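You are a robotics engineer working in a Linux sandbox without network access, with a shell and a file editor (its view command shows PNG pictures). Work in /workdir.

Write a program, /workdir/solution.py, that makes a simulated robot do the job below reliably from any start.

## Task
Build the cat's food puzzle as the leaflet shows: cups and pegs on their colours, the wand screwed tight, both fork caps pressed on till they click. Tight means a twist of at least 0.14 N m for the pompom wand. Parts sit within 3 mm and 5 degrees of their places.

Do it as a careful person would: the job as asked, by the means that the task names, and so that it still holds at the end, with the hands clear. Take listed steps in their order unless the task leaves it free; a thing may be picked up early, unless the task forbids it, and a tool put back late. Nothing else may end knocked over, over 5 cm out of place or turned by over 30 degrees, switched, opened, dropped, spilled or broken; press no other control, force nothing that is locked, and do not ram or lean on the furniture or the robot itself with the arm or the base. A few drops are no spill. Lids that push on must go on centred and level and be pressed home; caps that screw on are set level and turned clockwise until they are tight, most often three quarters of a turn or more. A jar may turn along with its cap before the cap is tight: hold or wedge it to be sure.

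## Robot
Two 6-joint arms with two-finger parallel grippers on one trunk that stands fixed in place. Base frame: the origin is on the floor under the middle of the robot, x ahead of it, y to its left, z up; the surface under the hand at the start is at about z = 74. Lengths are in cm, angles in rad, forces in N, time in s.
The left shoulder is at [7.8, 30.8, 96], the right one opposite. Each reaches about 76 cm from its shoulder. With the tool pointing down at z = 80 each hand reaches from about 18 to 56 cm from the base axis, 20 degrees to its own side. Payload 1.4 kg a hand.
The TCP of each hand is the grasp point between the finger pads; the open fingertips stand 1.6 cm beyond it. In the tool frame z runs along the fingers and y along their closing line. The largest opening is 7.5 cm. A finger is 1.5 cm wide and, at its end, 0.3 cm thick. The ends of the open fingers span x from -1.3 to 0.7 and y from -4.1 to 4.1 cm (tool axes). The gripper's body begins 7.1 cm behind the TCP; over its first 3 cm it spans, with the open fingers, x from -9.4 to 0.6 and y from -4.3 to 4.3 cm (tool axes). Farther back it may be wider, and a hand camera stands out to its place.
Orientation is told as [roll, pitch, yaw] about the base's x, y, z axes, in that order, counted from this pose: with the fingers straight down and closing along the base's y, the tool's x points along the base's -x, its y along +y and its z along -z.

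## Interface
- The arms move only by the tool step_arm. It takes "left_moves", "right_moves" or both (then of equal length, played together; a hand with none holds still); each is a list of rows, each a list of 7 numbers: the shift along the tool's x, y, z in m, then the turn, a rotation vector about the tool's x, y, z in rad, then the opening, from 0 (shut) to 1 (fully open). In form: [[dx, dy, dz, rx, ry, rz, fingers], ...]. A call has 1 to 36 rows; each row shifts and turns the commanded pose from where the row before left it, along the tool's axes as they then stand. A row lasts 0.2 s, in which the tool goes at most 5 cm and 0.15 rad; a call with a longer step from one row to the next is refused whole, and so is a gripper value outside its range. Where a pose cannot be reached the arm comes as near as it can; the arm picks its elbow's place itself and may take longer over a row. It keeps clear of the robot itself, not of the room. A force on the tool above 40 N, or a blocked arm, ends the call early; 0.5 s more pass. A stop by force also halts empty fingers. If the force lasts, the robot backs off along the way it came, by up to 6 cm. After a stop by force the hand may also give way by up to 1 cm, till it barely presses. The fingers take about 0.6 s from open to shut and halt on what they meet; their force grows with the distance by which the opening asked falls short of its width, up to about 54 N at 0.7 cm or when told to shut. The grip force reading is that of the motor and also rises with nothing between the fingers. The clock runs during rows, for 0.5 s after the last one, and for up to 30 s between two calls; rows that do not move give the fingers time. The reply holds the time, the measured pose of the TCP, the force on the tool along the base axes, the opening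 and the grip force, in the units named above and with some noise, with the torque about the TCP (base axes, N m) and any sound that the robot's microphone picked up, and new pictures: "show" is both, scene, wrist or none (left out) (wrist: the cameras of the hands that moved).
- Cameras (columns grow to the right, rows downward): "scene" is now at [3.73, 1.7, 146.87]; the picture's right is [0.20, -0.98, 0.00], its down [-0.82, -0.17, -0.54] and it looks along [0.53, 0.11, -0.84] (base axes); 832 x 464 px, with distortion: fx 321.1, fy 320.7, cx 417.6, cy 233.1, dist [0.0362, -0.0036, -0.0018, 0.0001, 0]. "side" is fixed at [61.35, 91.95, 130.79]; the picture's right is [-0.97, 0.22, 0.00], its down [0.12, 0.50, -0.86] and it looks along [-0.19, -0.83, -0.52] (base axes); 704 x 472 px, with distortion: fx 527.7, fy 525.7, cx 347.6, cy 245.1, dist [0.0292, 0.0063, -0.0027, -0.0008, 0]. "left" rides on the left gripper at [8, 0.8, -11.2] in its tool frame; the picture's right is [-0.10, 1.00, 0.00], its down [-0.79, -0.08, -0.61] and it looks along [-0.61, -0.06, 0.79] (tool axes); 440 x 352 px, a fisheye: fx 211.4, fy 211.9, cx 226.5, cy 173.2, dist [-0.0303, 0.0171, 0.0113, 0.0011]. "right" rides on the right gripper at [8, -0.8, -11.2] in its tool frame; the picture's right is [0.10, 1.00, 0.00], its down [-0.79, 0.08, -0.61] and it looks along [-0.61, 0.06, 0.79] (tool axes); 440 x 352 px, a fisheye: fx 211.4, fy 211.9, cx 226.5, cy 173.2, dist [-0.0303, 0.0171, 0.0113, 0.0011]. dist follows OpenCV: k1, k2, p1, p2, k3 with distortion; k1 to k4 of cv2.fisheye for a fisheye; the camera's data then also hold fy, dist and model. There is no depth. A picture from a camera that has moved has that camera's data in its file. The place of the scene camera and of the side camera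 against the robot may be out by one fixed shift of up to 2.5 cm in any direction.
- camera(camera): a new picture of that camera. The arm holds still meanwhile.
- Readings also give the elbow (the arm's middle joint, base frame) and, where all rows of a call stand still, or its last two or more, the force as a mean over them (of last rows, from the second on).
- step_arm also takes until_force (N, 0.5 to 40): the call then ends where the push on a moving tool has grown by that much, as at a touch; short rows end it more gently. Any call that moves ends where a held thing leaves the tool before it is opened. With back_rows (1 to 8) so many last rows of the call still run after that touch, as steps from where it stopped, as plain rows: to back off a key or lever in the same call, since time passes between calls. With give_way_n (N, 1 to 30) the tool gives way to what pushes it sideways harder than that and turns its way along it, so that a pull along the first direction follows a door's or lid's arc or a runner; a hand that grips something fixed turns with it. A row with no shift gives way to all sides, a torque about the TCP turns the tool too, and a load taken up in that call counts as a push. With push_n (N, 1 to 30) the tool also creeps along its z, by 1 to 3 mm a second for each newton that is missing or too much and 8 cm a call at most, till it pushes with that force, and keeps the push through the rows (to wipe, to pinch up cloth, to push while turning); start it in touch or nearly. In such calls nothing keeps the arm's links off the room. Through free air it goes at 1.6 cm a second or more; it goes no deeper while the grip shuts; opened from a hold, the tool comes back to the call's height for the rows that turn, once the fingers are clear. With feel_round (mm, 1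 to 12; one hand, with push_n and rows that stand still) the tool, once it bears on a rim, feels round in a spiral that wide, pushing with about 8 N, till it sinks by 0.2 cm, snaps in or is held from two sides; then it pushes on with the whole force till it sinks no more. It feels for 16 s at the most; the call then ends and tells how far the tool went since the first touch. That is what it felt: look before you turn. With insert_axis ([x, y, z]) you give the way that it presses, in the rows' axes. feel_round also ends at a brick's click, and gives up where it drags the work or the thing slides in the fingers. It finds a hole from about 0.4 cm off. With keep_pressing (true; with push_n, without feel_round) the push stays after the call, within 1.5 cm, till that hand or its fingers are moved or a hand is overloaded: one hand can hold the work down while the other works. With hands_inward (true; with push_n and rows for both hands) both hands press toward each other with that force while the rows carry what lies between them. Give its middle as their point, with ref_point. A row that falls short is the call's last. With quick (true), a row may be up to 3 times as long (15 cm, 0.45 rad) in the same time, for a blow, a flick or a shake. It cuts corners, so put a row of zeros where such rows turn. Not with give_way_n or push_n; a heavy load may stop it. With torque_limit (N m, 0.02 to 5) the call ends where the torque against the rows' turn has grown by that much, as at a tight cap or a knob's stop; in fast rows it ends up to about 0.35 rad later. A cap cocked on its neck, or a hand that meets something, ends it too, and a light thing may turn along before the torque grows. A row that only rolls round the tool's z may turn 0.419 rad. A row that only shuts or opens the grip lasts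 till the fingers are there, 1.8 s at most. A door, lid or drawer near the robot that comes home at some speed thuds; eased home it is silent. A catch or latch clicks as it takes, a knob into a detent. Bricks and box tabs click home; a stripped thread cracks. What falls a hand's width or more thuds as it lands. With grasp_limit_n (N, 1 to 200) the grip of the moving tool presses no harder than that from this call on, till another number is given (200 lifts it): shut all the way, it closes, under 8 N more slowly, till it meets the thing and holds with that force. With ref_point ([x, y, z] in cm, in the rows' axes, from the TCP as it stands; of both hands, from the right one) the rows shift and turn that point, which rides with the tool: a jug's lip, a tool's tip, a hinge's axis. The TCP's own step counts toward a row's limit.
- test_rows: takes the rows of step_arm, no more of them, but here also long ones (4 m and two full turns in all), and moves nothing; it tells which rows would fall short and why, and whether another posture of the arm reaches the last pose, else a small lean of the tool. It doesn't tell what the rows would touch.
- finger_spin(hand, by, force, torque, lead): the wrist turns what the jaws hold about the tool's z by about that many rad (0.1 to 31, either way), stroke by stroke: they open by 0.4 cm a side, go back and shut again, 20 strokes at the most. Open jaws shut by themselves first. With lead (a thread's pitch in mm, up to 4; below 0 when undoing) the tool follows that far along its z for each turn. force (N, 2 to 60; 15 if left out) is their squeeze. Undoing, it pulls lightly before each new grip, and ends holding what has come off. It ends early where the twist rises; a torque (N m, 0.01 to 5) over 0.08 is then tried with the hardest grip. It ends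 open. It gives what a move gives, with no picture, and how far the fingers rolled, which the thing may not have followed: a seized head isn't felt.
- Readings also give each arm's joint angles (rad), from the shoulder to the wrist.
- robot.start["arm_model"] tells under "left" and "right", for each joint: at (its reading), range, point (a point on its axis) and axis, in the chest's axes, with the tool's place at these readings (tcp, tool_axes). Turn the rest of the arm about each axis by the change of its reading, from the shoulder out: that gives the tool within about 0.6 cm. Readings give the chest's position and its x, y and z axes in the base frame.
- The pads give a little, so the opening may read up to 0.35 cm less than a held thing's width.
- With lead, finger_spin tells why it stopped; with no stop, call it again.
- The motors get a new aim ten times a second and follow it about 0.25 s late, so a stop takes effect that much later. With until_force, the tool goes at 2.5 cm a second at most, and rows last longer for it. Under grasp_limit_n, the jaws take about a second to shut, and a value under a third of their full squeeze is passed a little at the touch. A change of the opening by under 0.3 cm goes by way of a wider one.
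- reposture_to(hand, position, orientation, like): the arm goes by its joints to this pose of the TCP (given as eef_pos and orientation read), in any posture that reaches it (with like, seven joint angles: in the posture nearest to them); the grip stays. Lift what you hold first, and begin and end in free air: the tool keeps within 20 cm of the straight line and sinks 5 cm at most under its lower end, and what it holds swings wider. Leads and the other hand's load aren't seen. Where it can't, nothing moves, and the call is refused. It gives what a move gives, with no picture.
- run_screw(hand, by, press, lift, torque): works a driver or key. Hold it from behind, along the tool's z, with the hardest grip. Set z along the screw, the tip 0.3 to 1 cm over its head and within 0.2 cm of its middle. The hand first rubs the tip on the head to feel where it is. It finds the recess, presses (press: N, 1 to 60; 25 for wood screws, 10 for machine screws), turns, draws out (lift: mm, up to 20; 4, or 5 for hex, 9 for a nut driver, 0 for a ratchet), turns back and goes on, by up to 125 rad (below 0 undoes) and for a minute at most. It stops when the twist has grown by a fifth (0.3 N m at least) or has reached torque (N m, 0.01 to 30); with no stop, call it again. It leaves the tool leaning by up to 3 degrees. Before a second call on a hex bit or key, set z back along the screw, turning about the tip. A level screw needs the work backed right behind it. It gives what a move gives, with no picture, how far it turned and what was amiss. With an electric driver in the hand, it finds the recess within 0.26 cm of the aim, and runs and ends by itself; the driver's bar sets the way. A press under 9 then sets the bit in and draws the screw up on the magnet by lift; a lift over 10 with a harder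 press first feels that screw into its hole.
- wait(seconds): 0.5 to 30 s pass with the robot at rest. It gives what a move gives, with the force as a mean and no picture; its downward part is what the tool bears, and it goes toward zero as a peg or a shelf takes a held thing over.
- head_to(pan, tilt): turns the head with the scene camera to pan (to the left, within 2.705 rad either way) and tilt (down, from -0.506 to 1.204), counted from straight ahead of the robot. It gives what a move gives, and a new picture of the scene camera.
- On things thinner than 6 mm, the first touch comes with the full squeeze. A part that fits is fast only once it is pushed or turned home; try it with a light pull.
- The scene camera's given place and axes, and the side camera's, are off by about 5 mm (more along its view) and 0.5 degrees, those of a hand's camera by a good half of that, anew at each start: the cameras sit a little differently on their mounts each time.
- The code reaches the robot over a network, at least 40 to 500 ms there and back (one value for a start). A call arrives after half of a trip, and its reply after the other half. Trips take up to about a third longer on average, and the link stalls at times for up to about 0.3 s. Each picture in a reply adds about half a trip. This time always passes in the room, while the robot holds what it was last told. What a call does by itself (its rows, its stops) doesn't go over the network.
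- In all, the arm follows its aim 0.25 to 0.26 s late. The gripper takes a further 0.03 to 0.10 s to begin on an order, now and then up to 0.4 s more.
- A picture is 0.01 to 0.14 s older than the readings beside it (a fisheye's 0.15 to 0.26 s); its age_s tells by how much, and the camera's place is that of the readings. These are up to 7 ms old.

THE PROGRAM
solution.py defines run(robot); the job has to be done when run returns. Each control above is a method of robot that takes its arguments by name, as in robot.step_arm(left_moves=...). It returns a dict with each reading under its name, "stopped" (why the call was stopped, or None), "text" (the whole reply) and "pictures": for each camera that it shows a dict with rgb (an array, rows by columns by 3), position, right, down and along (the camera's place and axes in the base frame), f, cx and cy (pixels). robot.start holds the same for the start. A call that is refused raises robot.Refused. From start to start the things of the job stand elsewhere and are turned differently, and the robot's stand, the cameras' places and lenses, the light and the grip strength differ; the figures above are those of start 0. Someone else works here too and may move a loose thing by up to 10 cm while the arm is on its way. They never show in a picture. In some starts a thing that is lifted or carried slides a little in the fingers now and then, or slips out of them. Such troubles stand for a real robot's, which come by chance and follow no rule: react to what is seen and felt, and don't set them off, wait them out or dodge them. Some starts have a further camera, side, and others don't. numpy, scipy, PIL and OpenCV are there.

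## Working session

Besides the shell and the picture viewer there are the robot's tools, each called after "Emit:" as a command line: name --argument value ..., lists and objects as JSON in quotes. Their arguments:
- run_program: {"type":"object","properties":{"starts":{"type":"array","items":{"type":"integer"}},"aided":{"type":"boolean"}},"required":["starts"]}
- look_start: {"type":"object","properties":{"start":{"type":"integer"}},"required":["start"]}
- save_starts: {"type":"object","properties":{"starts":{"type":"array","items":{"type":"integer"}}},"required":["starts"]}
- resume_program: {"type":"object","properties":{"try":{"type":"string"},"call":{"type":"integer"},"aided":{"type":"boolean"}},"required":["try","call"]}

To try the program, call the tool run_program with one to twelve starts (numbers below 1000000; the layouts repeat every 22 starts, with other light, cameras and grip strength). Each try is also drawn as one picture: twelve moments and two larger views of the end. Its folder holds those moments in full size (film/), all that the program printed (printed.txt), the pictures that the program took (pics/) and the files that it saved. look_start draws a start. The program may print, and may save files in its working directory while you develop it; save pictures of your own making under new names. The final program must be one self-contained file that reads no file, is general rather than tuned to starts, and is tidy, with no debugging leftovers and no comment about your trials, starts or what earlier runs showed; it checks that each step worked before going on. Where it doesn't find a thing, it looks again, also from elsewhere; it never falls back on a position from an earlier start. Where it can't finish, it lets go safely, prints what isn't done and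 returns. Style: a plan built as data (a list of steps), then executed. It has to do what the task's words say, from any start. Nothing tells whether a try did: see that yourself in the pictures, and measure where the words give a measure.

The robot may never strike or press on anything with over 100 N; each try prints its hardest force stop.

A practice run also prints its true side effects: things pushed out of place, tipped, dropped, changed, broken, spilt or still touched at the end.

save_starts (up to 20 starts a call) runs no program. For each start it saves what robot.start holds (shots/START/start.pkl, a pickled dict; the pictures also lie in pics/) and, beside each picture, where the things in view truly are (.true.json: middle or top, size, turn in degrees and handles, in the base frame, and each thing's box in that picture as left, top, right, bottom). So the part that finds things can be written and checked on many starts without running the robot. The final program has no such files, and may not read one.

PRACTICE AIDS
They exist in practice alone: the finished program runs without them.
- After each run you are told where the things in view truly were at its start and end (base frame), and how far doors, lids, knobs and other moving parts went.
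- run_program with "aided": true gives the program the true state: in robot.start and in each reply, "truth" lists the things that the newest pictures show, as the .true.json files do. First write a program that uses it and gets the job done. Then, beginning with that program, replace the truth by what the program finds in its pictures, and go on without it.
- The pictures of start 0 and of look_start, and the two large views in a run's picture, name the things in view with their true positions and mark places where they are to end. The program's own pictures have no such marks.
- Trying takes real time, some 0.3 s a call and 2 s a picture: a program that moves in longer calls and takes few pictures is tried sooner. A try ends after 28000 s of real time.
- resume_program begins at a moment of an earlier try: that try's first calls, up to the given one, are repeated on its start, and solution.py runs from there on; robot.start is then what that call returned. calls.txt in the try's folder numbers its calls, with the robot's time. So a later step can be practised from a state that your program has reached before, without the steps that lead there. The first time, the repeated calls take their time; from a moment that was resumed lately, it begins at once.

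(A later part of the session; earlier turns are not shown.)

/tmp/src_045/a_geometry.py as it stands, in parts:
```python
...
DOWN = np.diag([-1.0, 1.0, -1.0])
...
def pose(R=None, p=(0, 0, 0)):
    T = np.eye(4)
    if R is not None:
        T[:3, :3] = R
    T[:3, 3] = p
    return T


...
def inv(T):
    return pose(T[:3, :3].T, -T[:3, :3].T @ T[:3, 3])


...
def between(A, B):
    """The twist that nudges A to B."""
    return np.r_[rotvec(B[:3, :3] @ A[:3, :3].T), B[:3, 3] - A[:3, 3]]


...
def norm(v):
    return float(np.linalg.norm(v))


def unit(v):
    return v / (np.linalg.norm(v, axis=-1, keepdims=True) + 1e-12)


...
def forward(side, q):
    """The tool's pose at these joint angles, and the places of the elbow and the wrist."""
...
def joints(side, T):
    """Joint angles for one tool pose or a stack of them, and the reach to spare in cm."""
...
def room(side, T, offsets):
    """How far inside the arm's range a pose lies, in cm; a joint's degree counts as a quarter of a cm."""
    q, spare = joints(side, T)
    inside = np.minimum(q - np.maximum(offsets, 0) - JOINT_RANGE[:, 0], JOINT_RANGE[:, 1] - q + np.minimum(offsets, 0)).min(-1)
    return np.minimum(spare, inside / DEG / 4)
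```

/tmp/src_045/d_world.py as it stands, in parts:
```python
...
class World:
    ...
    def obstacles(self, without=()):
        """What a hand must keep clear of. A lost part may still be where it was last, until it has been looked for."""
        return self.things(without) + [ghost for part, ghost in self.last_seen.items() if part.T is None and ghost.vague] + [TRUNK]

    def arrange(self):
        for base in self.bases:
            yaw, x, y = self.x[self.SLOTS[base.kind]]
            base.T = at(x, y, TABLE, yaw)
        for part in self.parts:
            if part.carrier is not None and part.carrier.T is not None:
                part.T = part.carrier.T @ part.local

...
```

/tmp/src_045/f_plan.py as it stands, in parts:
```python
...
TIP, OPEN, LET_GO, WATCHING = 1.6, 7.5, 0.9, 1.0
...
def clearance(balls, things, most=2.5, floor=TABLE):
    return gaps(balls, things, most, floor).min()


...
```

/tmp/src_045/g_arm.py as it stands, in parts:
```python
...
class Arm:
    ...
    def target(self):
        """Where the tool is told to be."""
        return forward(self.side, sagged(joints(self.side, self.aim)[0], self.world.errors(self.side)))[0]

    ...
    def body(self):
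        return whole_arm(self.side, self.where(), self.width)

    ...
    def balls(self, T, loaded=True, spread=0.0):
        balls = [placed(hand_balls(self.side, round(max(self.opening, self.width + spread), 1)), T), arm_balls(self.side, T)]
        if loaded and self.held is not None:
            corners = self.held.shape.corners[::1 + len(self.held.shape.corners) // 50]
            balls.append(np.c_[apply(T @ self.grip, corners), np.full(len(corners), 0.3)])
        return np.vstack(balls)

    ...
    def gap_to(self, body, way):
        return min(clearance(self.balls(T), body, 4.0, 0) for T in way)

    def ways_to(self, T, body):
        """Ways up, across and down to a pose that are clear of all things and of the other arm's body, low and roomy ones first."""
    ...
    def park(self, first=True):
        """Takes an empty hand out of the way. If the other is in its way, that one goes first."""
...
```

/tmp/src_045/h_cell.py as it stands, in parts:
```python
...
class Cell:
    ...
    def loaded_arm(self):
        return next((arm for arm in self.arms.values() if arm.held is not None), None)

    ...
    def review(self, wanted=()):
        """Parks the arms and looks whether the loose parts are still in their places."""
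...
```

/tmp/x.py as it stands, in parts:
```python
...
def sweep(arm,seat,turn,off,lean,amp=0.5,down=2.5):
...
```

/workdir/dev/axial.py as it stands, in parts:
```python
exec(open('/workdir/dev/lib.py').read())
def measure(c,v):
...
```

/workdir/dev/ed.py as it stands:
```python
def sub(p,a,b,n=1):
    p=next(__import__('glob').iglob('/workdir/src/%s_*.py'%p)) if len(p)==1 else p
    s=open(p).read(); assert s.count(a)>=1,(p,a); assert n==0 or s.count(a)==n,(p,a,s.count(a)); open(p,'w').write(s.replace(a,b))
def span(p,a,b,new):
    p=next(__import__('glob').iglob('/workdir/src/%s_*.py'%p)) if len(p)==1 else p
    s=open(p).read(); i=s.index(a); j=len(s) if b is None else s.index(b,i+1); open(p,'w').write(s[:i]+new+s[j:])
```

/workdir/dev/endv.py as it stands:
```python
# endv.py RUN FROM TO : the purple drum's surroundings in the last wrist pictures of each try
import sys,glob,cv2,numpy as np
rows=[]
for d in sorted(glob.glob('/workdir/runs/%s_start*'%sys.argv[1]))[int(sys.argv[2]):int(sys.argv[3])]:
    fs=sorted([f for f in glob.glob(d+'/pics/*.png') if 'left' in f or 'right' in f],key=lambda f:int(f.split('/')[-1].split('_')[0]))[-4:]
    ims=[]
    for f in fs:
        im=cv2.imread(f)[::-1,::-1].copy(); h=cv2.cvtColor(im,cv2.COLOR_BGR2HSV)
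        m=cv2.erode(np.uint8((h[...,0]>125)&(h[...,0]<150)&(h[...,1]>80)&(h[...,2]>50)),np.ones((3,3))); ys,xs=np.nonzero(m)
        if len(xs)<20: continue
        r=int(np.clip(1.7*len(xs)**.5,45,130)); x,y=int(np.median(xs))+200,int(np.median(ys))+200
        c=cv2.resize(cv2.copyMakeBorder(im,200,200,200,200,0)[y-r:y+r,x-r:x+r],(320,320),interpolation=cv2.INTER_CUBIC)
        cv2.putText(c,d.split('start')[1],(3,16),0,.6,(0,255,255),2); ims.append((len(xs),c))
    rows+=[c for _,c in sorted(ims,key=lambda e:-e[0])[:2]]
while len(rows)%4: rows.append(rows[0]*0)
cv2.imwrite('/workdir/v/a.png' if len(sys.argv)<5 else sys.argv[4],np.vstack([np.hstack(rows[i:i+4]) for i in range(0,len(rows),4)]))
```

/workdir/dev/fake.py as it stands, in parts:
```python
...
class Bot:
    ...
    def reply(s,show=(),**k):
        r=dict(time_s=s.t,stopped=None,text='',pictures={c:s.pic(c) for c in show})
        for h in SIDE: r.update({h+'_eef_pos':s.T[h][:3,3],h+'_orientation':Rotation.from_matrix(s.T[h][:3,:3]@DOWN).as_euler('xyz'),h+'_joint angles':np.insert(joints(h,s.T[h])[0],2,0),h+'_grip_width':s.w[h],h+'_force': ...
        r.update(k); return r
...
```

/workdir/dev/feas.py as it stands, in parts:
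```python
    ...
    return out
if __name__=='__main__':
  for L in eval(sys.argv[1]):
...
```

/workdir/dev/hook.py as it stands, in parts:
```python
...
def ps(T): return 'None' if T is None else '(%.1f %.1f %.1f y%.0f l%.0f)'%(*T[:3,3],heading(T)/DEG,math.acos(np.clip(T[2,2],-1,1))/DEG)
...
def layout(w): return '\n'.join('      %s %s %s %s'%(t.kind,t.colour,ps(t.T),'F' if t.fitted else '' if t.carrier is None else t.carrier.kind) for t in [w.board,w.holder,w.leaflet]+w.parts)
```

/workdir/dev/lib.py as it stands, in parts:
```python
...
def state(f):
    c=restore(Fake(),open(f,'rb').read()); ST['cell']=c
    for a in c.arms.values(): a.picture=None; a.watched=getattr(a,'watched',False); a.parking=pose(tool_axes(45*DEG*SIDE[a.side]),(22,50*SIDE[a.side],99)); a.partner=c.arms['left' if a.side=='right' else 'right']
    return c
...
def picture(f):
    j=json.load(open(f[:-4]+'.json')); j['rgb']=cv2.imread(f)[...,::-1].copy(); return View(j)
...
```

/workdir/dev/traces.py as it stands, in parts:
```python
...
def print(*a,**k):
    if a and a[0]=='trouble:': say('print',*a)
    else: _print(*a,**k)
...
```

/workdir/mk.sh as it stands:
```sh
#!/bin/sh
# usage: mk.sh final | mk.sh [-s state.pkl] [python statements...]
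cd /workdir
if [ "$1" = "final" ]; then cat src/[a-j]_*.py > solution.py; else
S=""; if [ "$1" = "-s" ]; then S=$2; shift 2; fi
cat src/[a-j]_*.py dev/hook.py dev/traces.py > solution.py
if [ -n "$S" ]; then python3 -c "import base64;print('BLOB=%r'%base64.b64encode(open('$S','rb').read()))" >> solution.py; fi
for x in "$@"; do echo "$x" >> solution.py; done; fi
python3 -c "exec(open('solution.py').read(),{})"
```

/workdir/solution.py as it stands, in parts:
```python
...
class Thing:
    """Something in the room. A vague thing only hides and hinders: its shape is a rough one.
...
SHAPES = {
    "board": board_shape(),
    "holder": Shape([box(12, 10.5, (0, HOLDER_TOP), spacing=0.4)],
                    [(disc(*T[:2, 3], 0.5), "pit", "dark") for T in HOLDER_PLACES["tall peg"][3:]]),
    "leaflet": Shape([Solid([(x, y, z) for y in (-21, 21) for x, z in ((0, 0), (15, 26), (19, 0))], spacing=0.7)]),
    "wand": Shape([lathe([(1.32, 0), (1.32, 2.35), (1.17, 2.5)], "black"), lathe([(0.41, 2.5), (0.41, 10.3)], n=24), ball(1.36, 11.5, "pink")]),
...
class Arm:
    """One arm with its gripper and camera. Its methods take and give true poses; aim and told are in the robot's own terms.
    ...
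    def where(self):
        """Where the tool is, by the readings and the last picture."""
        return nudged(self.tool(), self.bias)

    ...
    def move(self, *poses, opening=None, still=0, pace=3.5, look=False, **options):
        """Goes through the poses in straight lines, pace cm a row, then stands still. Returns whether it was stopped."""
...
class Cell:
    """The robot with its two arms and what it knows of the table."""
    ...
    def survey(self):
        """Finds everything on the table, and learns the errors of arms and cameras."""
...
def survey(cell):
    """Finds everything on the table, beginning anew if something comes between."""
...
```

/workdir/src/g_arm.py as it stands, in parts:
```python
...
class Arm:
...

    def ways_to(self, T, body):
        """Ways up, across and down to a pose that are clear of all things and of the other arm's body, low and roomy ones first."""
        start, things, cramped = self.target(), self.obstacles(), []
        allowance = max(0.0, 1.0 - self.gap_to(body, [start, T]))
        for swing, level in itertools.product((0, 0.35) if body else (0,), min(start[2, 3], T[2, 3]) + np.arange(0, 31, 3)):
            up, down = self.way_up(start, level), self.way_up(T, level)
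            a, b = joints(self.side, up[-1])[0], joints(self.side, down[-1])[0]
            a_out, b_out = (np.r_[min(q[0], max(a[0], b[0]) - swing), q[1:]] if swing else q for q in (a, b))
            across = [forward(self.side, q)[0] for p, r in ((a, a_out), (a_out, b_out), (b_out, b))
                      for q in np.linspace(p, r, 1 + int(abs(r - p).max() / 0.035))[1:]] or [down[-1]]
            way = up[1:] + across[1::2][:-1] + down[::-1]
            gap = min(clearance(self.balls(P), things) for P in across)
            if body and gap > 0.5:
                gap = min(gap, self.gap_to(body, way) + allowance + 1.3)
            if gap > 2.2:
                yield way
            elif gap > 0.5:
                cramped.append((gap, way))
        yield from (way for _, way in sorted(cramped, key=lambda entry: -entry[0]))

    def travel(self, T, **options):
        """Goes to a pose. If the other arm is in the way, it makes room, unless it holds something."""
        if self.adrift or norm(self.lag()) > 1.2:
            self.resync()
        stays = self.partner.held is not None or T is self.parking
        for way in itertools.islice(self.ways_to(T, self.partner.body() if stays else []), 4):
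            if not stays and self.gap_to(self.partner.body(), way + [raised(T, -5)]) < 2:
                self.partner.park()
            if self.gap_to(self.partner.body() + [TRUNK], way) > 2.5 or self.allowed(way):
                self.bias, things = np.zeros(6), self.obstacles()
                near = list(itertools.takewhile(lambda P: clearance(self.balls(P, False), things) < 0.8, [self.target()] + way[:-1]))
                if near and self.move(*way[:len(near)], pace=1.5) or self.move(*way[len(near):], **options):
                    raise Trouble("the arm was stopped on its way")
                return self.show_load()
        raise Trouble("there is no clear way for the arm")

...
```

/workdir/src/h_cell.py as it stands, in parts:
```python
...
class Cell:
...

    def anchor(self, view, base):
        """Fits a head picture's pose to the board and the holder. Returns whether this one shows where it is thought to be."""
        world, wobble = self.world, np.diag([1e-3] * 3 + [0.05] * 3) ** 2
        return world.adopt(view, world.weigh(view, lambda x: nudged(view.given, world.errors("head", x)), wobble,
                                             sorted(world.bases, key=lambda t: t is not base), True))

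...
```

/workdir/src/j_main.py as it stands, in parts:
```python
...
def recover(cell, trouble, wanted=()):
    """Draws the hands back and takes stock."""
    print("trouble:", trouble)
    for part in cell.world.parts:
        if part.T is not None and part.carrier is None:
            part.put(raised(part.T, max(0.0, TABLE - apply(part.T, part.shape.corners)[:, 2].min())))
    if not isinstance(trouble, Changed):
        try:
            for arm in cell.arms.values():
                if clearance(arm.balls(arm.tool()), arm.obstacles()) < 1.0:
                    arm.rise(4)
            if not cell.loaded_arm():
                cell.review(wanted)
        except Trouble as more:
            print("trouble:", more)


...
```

View /workdir/runs/045_start156/film/11_1538s.png

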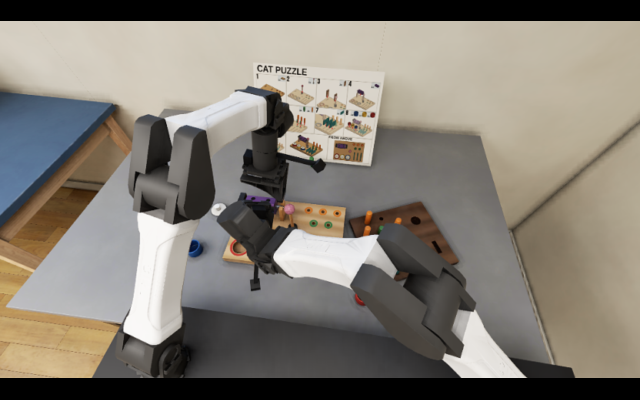

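```bash
cd /workdir && cat > dev/dl.py <<'E'
exec(open('/workdir/dev/lib.py').read())
c=state('runs/044_start134/st/0282.pkl'); w=c.world; L,R=c.arms['left'],c.arms['right']
w.x[w.SLOTS['board']]+= np.array([-0.01,0.5,-0.1]); w.arrange()
def put(a,T):
    a.told=a.aim=T; a.q=joints(a.side,T)[0]; a.bias=np.zeros(6)
def told(a,n):
    return picture('runs/045_start156/pics/%d_%s.png'%(n,a.side)).given@inv(a.camera)
L.width=L.opening=1.5; R.width=R.opening=WATCHING
cap=next(p for p in w.parts if p.kind=='cap')
if __name__=='__main__':
    print(layout(w))
    for n in (692,699): print('L',n,ps(told(L,n)))
    put(L,told(L,699))
    for n in (697,701,703,706,708):
        put(R,told(R,n)); body=L.body(); t=time.time()
        ways=list(R.ways_to(R.parking,body)); free=list(R.ways_to(R.parking,[]))
        print('R',n,ps(R.told),R.q.round(2),'gap body %.1f things %.1f'%(R.gap_to(body,[R.target()]),clearance(R.balls(R.target()),R.obstacles())),'ways',len(ways),'free',len(free),[round(R.gap_to(body,x),1) for x in free],'%.1fs'%(time.time()-t))
E
python3 dev/dl.py
```

```text
      board wood (42.2 16.3 74.0 y-90 l0) 
      holder dark (44.2 -16.1 74.0 y-66 l0) 
      leaflet paper (74.2 13.9 74.0 y-1 l0) 
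      wand fork (42.4 14.7 76.4 y-30 l0) F
      fork fork (47.3 18.9 75.2 y-90 l0) F
      fork fork (47.4 29.9 75.2 y-90 l0) F
      fence teal (35.8 -9.5 74.4 y-66 l0) holder
      fence teal (37.4 -13.1 74.4 y-66 l0) holder
      fence teal (39.0 -16.8 74.4 y-66 l0) holder
      tall peg orange (43.6 -6.0 74.4 y-66 l0) holder
      tall peg orange (47.3 -14.5 74.4 y-66 l0) holder
      tall peg orange (48.6 -6.3 74.4 y-66 l0) holder
      drum purple (47.3 24.4 81.2 y90 l0) F
      cup red (54.2 -35.9 74.0 y-80 l0) 
      cup yellow (52.9 57.6 74.0 y-10 l0) 
      cup blue (34.0 41.2 74.0 y3 l0) 
      lid white (48.2 39.6 74.0 y5 l0) 
      lid white (43.8 55.8 74.0 y-6 l0) 
      lid white (73.7 55.9 74.0 y-3 l0) 
      cap black (58.4 37.6 74.0 y61 l0) 
      cap black (50.6 69.2 74.0 y113 l0) 
      short peg green (70.8 13.6 74.0 y-11 l0) 
      short peg green (50.5 -10.5 74.4 y-46 l0) holder
L 692 (46.9 19.2 84.5 y-88 l177)
L 699 (47.7 18.2 88.5 y-88 l169)
R 697 (36.7 15.3 87.1 y-64 l141) [ 0.96  0.68  1.45  0.37  1.32 -0.87] gap body 2.6 things 2.5 ways 0 free 11 [np.float64(-2.2), np.float64(-1.7), np.float64(-2.7), np.float64(-4.5), np.float64(-5.0), np.float64(-5.0), np.float64(-5.0), np.float64(-5.0), np.float64(-5.0), np.float64(-3.6), np.float64(-3.5)] 1.4s
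R 701 (36.8 24.8 86.8 y163 l119) [ 1.15  0.87  1.39 -0.09  2.1   0.8 ] gap body 2.3 things 2.5 ways 0 free 9 [np.float64(-4.7), np.float64(-4.7), np.float64(-5.3), np.float64(-7.7), np.float64(-8.5), np.float64(-8.5), np.float64(-8.5), np.float64(-8.5), np.float64(-8.5)] 1.4s
R 703 (36.8 24.8 86.8 y163 l119) [ 1.15  0.87  1.39 -0.09  2.1   0.8 ] gap body 2.3 things 2.5 ways 0 free 9 [np.float64(-4.7), np.float64(-4.7), np.float64(-5.3), np.float64(-7.7), np.float64(-8.5), np.float64(-8.5), np.float64(-8.5), np.float64(-8.5), np.float64(-8.5)] 1.4s
R 706 (36.8 24.8 86.8 y163 l119) [ 1.15  0.87  1.38 -0.09  2.1   0.8 ] gap body 2.3 things 2.5 ways 0 free 9 [np.float64(-4.7), np.float64(-4.7), np.float64(-5.3), np.float64(-7.7), np.float64(-8.6), np.float64(-8.6), np.float64(-8.6), np.float64(-8.6), np.float64(-8.6)] 1.4s
R 708 (36.8 24.8 86.8 y163 l119) [ 1.15  0.87  1.38 -0.09  2.1   0.8 ] gap body 2.3 things 2.5 ways 0 free 9 [np.float64(-4.7), np.float64(-4.7), np.float64(-5.3), np.float64(-7.7), np.float64(-8.6), np.float64(-8.6), np.float64(-8.6), np.float64(-8.6), np.float64(-8.6)] 1.4s
```

```bash
cd /workdir && python3 - <<'E'
import sys; sys.path.insert(0,'dev')
from ed import *
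sub('g','''    def ways_to(self, T, body):
''','''    def sweep(self, p, r):
        """Poses of the tool while the joints go straight from the angles p, which are left out, to r."""
        return [forward(self.side, q)[0] for q in np.linspace(p, r, 1 + int(abs(r - p).max() / 0.035))[1:]]

    def ways_to(self, T, body):
''')
sub('g','''            across = [forward(self.side, q)[0] for p, r in ((a, a_out), (a_out, b_out), (b_out, b))
                      for q in np.linspace(p, r, 1 + int(abs(r - p).max() / 0.035))[1:]] or [down[-1]]
''','''            across = self.sweep(a, a_out) + self.sweep(a_out, b_out) + self.sweep(b_out, b) or [down[-1]]
''')
sub('g','''    def travel(self, T, **options):
''','''    def winding_ways(self, T, body):
        """Ways out of a tight corner to a pose: a tree of small joint moves grows at random until the rest of the way is clear."""
        things, dice = self.obstacles() + body, np.random.default_rng(round(self.reply["time_s"]))
        start, goal = joints(self.side, self.target())[0], joints(self.side, T)[0]
        gap, spare = min(1.5, clearance(self.balls(self.target()), things) - 0.1), min(1.0, self.room(self.target()) - 0.1)

        def clear(p, r):
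            return all(self.room(P) > spare and clearance(self.balls(P), things) > gap for P in self.sweep(p, r))

        branches = [[start]]
        for _ in range(600 if gap > 0 else 0):
            aim = dice.normal(start + dice.uniform() ** 2 * (goal - start), 0.5)
            branch = min(branches, key=lambda b: norm(b[-1] - aim))
            q = branch[-1] + 0.25 * unit(aim - branch[-1])
            if clear(branch[-1], q):
                while len(branch) > 1 and clear(branch[-2], q):
                    branch = branch[:-1]
                branches.append(branch + [q])
                if clear(q, goal):
                    yield [P for p, r in itertools.pairwise(branch + [q, goal]) for P in self.sweep(p, r)][:-1] + [T]

    def travel(self, T, **options):
''')
sub('g','''        for way in itertools.islice(self.ways_to(T, self.partner.body() if stays else []), 4):
''','''        body, planners = self.partner.body() if stays else [], [self.ways_to] + [self.winding_ways] * (T is self.parking)
        for way in (way for planner in planners for way in itertools.islice(planner(T, body), 4)):
''')
sub('h','''    def anchor(self, view, base):
''','''    def untangle(self, loaded):
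        """Parks the empty hand. If the loaded one shuts it in, that one goes aside first."""
        try:
            loaded.partner.park()
        except Trouble:
            loaded.travel(loaded.parking)
            loaded.partner.park()

    def anchor(self, view, base):
''')
sub('j','''            if not cell.loaded_arm():
                cell.review(wanted)
        except Trouble as more:''','''            if cell.loaded_arm():
                cell.untangle(cell.loaded_arm())
            else:
                cell.review(wanted)
        except Trouble as more:''')
E
cat > dev/dl2.py <<'E'
__name__='x'; exec(open('/workdir/dev/dl.py').read())
for ln in (699,692):
  put(L,told(L,ln))
  for n in (697,708):
    put(R,told(R,n)); body=L.body()
    for seed in range(4):
        R.reply={'time_s':seed}; t=time.time(); way=next(R.winding_ways(R.parking,body),None)
        print(ln,n,seed,'%.1fs'%(time.time()-t),way and (len(way),'body %.1f things %.1f'%(R.gap_to(body,way),min(clearance(R.balls(P),R.obstacles()) for P in way)),'len %.0f cm %.1f rad'%tuple(np.sum([(norm(between(a,b)[3:]),norm(between(a,b)[:3])) for a,b in zip(way,way[1:])],0))))
    L.held=cap; L.grip=inv(DOWN4) if 0 else pose(DOWN,(0,0,1)); L.reply={'time_s':1}
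    print('  loaded ways to parking',len(list(L.ways_to(L.parking,R.body())))); L.held=None
E
python3 -c "import sys;print(sys.version)"; timeout 200 python3 dev/dl2.py
```

```text
3.13.15 (main, Aug  5 2026, 12:25:43) [GCC 15.3.0]
699 697 0 0.3s (59, 'body 1.9 things 1.5', 'len 75 cm 3.1 rad')
699 697 1 0.2s (58, 'body 2.4 things 2.5', 'len 84 cm 3.2 rad')
699 697 2 0.2s (61, 'body 2.7 things 2.2', 'len 80 cm 3.3 rad')
699 697 3 0.2s (61, 'body 1.6 things 2.3', 'len 75 cm 3.0 rad')
  loaded ways to parking 22
699 708 0 1.0s (66, 'body 1.5 things 1.8', 'len 86 cm 1.7 rad')
699 708 1 0.5s (71, 'body 1.2 things 1.8', 'len 94 cm 2.2 rad')
699 708 2 0.3s (66, 'body 1.4 things 1.8', 'len 89 cm 2.2 rad')
699 708 3 0.6s (65, 'body 1.4 things 2.0', 'len 84 cm 2.2 rad')
  loaded ways to parking 22
692 697 0 0.1s (55, 'body 1.1 things 2.5', 'len 77 cm 2.9 rad')
692 697 1 0.3s (69, 'body 2.1 things 2.5', 'len 82 cm 3.3 rad')
692 697 2 0.1s (59, 'body 1.5 things 2.5', 'len 90 cm 2.9 rad')
692 697 3 0.1s (60, 'body 1.7 things 2.5', 'len 78 cm 2.8 rad')
  loaded ways to parking 20
692 708 0 0.8s (72, 'body 1.3 things 2.5', 'len 91 cm 2.0 rad')
692 708 1 0.4s (66, 'body 1.3 things 1.2', 'len 95 cm 2.3 rad')
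692 708 2 0.3s (70, 'body 1.3 things 1.6', 'len 89 cm 2.3 rad')
692 708 3 1.0s (78, 'body 1.3 things 1.2', 'len 105 cm 2.8 rad')
  loaded ways to parking 20
```

```bash
cd /workdir && cat > dev/dl3.py <<'E'
__name__='x'; exec(open('/workdir/dev/dl.py').read())
open('/tmp/tangle.py','w').write('''
TL=np.array(%r); TR=[np.array(%r),np.array(%r)]
def run(robot):
    cell=Cell(robot); survey(cell); w=cell.world; L,R=cell.arms["left"],cell.arms["right"]
    w.parts+=[Thing(k,SHAPES[k],"wood",np.array(T)) for k,T in %r]
    note=Arm.note
    def nt(a,r):
        note(a,r)
        if r["stopped"] or "out of reach" in r["text"]: print("STOP",a.side,r["stopped"],r["text"][:200])
    Arm.note=nt
    ww=Arm.winding_ways
    def spy(a,T,b):
        for way in ww(a,T,b): print("winding",a.side,len(way)); yield way
    for mode in (0,0,1):
        Arm.winding_ways=spy if mode==0 else lambda *a:iter(())
        L.travel(TL,opening=1.5); L.held=Thing("cap",SHAPES["cap"],"black",TL); L.grip=pose(DOWN,(0,0,1))
        for T in TR:
            try: R.travel(T,opening=WATCHING)
            except Trouble as e: print("in:",e); R.move(T,pace=2.0)
        print("in at",R.where()[:3,3].round(1),"ways",len(list(R.ways_to(R.parking,L.body()))))
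        try: cell.untangle(L)
        except Trouble as e: print("out:",e)
        print("mode",mode,"L",L.where()[:3,3].round(1),"R",R.where()[:3,3].round(1),R.reply["time_s"])
        L.held=None; cell.park()
'''%(told(L,699).tolist(),told(R,697).tolist(),told(R,708).tolist(),[(p.kind,p.T.tolist()) for p in w.parts if p.fitted]))
E
python3 dev/dl3.py && ./mk.sh final && cat /tmp/tangle.py >> solution.py && python3 dev/endv.py 045 0 6 v/e045a.png; python3 dev/endv.py 045 6 12 v/e045b.png
```

```text
(no output)
```

Emit:
run_program --starts '[156]'

```text
start 156: the program ran to its end; ended at 213 s after 41 calls; force stops 0; side effects: none; picture: runs/046_start156/film.png
truly, at the start (base frame, cm): puzzle board middle [54.5, 17.0, 75.6], turned -90.0 degrees; treat cup middle [35.3, 29.7, 75.5], turned -17.0 degrees; cup lid middle [43.1, 56.3, 75.5], turned -51.0 degrees; treat cup middle [52.4, 58.5, 75.5], turned 167.0 degrees; cup lid middle [47.6, 40.1, 75.5], turned 12.0 degrees; treat cup middle [33.5, 41.9, 75.5], turned -27.0 degrees; cup lid middle [73.0, 56.2, 75.5], turned -77.0 degrees; wavy fence middle [35.8, -9.5, 76.6], turned -66.0 degrees; wavy fence middle [37.5, -13.1, 76.6], turned -66.0 degrees; wavy fence middle [39.1, -16.8, 76.6], turned -66.0 degrees; tall peg middle [48.6, -6.2, 77.9], turned -66.0 degrees; tall peg middle [43.6, -6.0, 77.9], turned -66.0 degrees; tall peg middle [47.3, -14.4, 77.9], turned -66.0 degrees; short peg middle [38.4, 15.6, 76.2], turned -54.0 degrees; short peg middle [70.5, 14.2, 76.2], turned 69.0 degrees; drum fork middle [41.1, -21.3, 78.1], turned -66.0 degrees
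truly, at the end (base frame, cm): puzzle board middle [54.5, 17.0, 75.6], turned -90.0 degrees; treat cup middle [35.3, 29.7, 75.5], turned -17.0 degrees; cup lid middle [43.1, 56.3, 75.5], turned -51.0 degrees; treat cup middle [52.4, 58.5, 75.5], turned 167.0 degrees; cup lid middle [47.6, 40.1, 75.5], turned 12.0 degrees; treat cup middle [33.5, 41.9, 75.5], turned -27.0 degrees; cup lid middle [73.0, 56.2, 75.5], turned -77.0 degrees; wavy fence middle [35.8, -9.5, 76.6], turned -66.0 degrees; wavy fence middle [37.5, -13.1, 76.6], turned -66.0 degrees; wavy fence middle [39.1, -16.8, 76.6], turned -66.0 degrees; tall peg middle [48.6, -6.2, 77.9], turned -66.0 degrees; tall peg middle [43.6, -6.0, 77.9], turned -66.0 degrees; tall peg middle [47.3, -14.4, 77.9], turned -66.0 degrees; short peg middle [38.4, 15.6, 76.2], turned -54.0 degrees; short peg middle [70.5, 14.2, 76.2], turned 69.0 degrees; drum fork middle [41.1, -21.3, 78.1], turned -66.0 degrees
in: there is no clear way for the arm
in: there is no clear way for the arm
in at [36.9 24.9 86.7] ways 0
winding right 69
mode 0 L [47.7 18.2 88.7] R [ 22.  -50.1  99. ] 114.5
in: there is no clear way for the arm
in: there is no clear way for the arm
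in at [36.8 24.8 86.9] ways 0
winding right 69
mode 0 L [47.8 18.2 88.5] R [ 22. -50.  99.] 162.3
in: there is no clear way for the arm
in: there is no clear way for the arm
in at [36.9 24.8 86.9] ways 0
mode 1 L [22.  50.2 99.1] R [ 22.  -50.   99.2] 212.7
```

View /workdir/v/e045a.png

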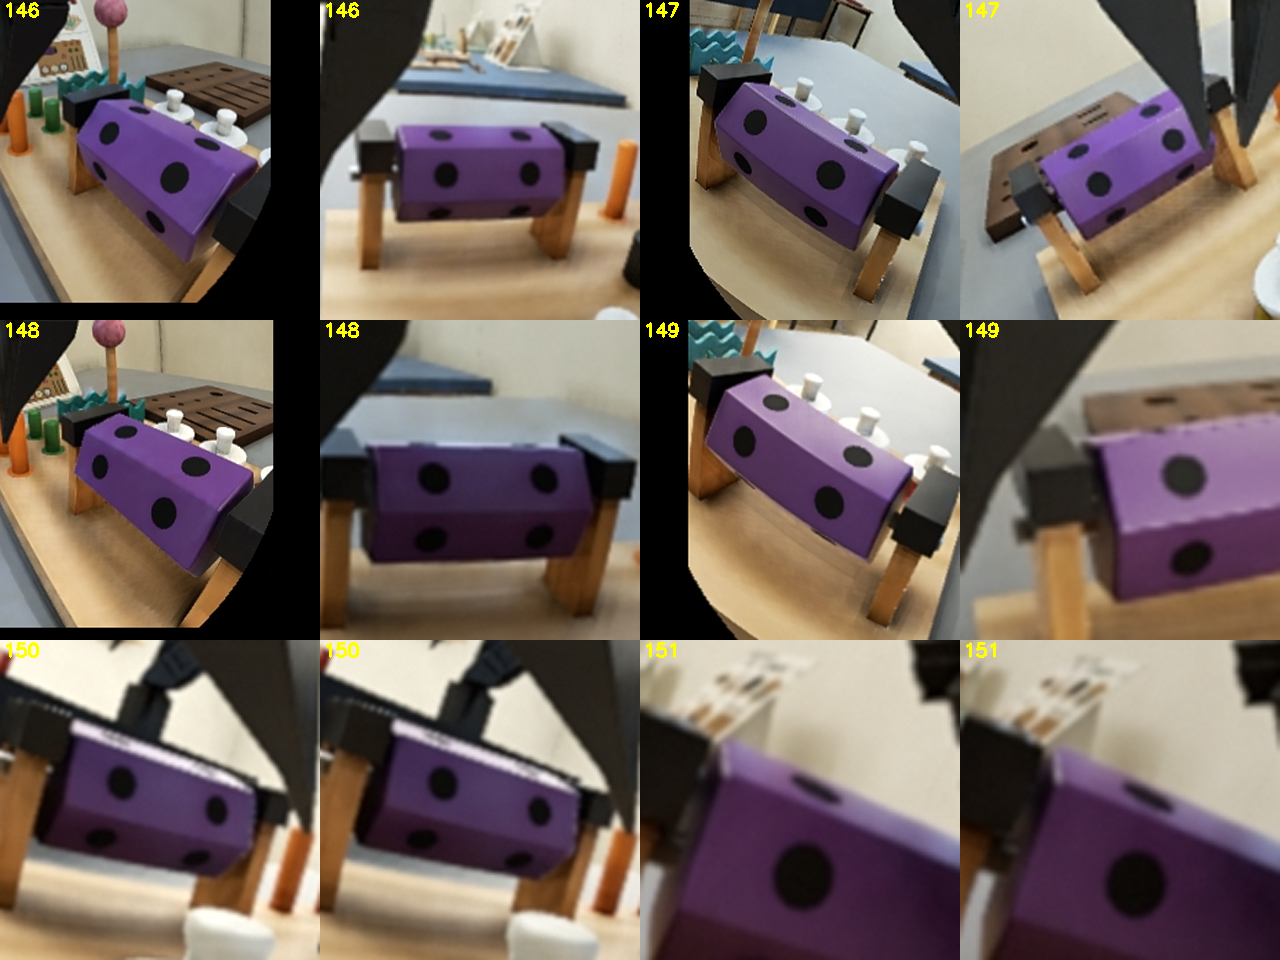

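View /workdir/v/e045b.png

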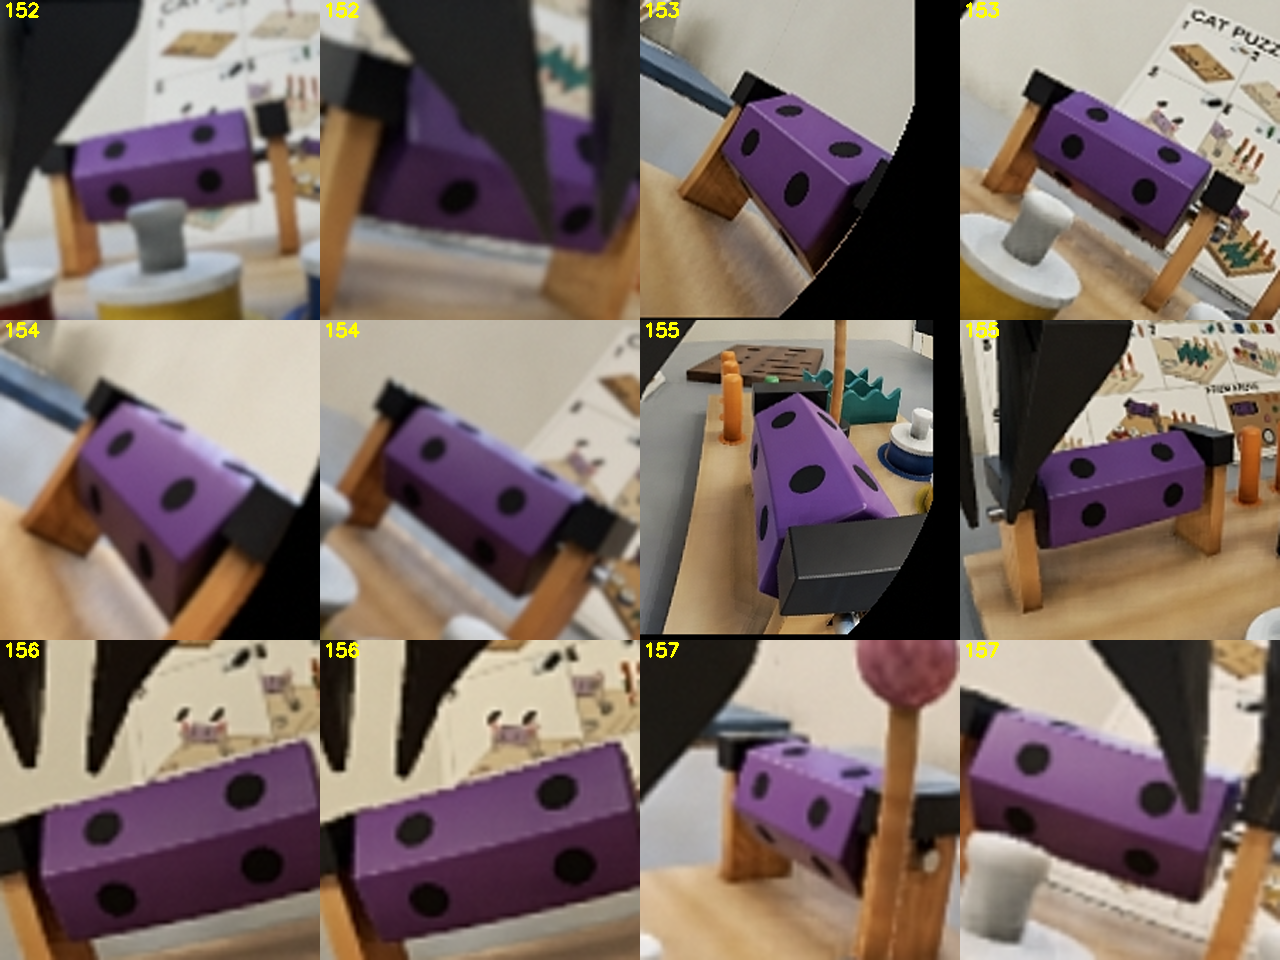

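```bash
cd /workdir && ./mk.sh final; grep -a -h "~ test_rows" runs/04[124]*/say.txt | grep -a "fall short" | sed 's/.*~ test_rows//; s/[0-9.]\+/N/g' | cut -c1-210 | sort | uniq -c | sort -rn | head -12; grep -a -h "= ask_to_watch" runs/04[24]*/say.txt | sed 's/.*= ask_to_watch//; s/[0-9.]\+/N/g' | sort | uniq -c; grep -a -B6 "= ask_to_watch.*\(None\|none\|False\|no\)" runs/04[24]*/say.txt | cut -c1-260 | head -40
```

```text
      7  left hand would fall short: row N, N, N, N (row N: the arm would meet the other arm; short by N cm and N rad; another posture of the arm reaches the last pose)
      5  right hand would fall short: row N, N, N, N, N, N (row N: the arm would meet the other arm; short by N cm and N rad; another posture of the arm reaches the last pose)
      4  right hand would fall short: row N, N, N, N, N, N, N, N, N, N, N, N, N, N, N, N, N (row N: joint N at its end (N is at the shoulder); short by N cm and N rad; another posture of the arm reaches the last pose)
      4  right hand would fall short: row N, N, N, N, N, N, N (row N: the arm would meet the other arm; short by N cm and N rad; another posture of the arm reaches the last pose)
      4  right hand would fall short: row N (row N: the arm would meet the other arm; short by N cm and N rad; another posture of the arm reaches the last pose)
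      3  right hand would fall short: row N, N, N (row N: the arm would meet the other arm; short by N cm and N rad; no clear posture reaches the last pose from here; it does with the tool turned by [N, N, -N] rad abou
      3  right hand would fall short: row N, N, N (row N: the arm would meet the other arm; short by N cm and N rad; another posture of the arm reaches the last pose)
      3  left hand would fall short: row N, N (row N: the arm would meet the other arm; short by N cm and N rad; another posture of the arm reaches the last pose)
      3  left hand would fall short: row N (row N: the arm would meet the other arm; short by N cm and N rad; another posture of the arm reaches the last pose)
      2  right hand would fall short: row N, N, N, N, N, N, N, N, N, N, N, N, N, N, N, N, N, N, N, N (row N: joint N at its end (N is at the shoulder); short by N cm and N rad; another posture of the arm reaches th
      2  right hand would fall short: row N, N, N, N, N, N, N, N, N, N, N, N, N, N, N, N, N, N, N (row N: joint N at its end (N is at the shoulder); short by N cm and N rad; another posture of the arm reaches the la
      2  right hand would fall short: row N, N, N (row N: the arm would meet the other arm; short by N cm and N rad; no clear posture reaches the last pose from here; it does with the tool turned by [N, N, N] rad about
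      1  NONE
    548  far N along N cpu N
```

```bash
cd /workdir && ./mk.sh final && wc -l solution.py && tail -18 solution.py && cp solution.py /tmp/final_2.py; rm -rf /tmp/src_047; cp -r src /tmp/src_047; md5sum solution.py
```

```text
2929 solution.py
    cell.survey()


def run(robot):
    cell = Cell(robot)
    try:
        survey(cell)
        bring_board_near(cell)
        build(cell)
    except (Trouble, robot.Refused) as trouble:
        print("giving up:", trouble)
    try:
        empty_hands(cell, ())
        cell.park()
    except (Trouble, robot.Refused) as trouble:
        print("the hands could not be put away:", trouble)
    missing = [step.name for step in PLAN if open_places(cell.world, step)]
    print("not done: " + ", ".join(missing) if missing else "the puzzle is built")
0aa4e8be5bc5c59d277cd54340c7e12d  solution.py
```

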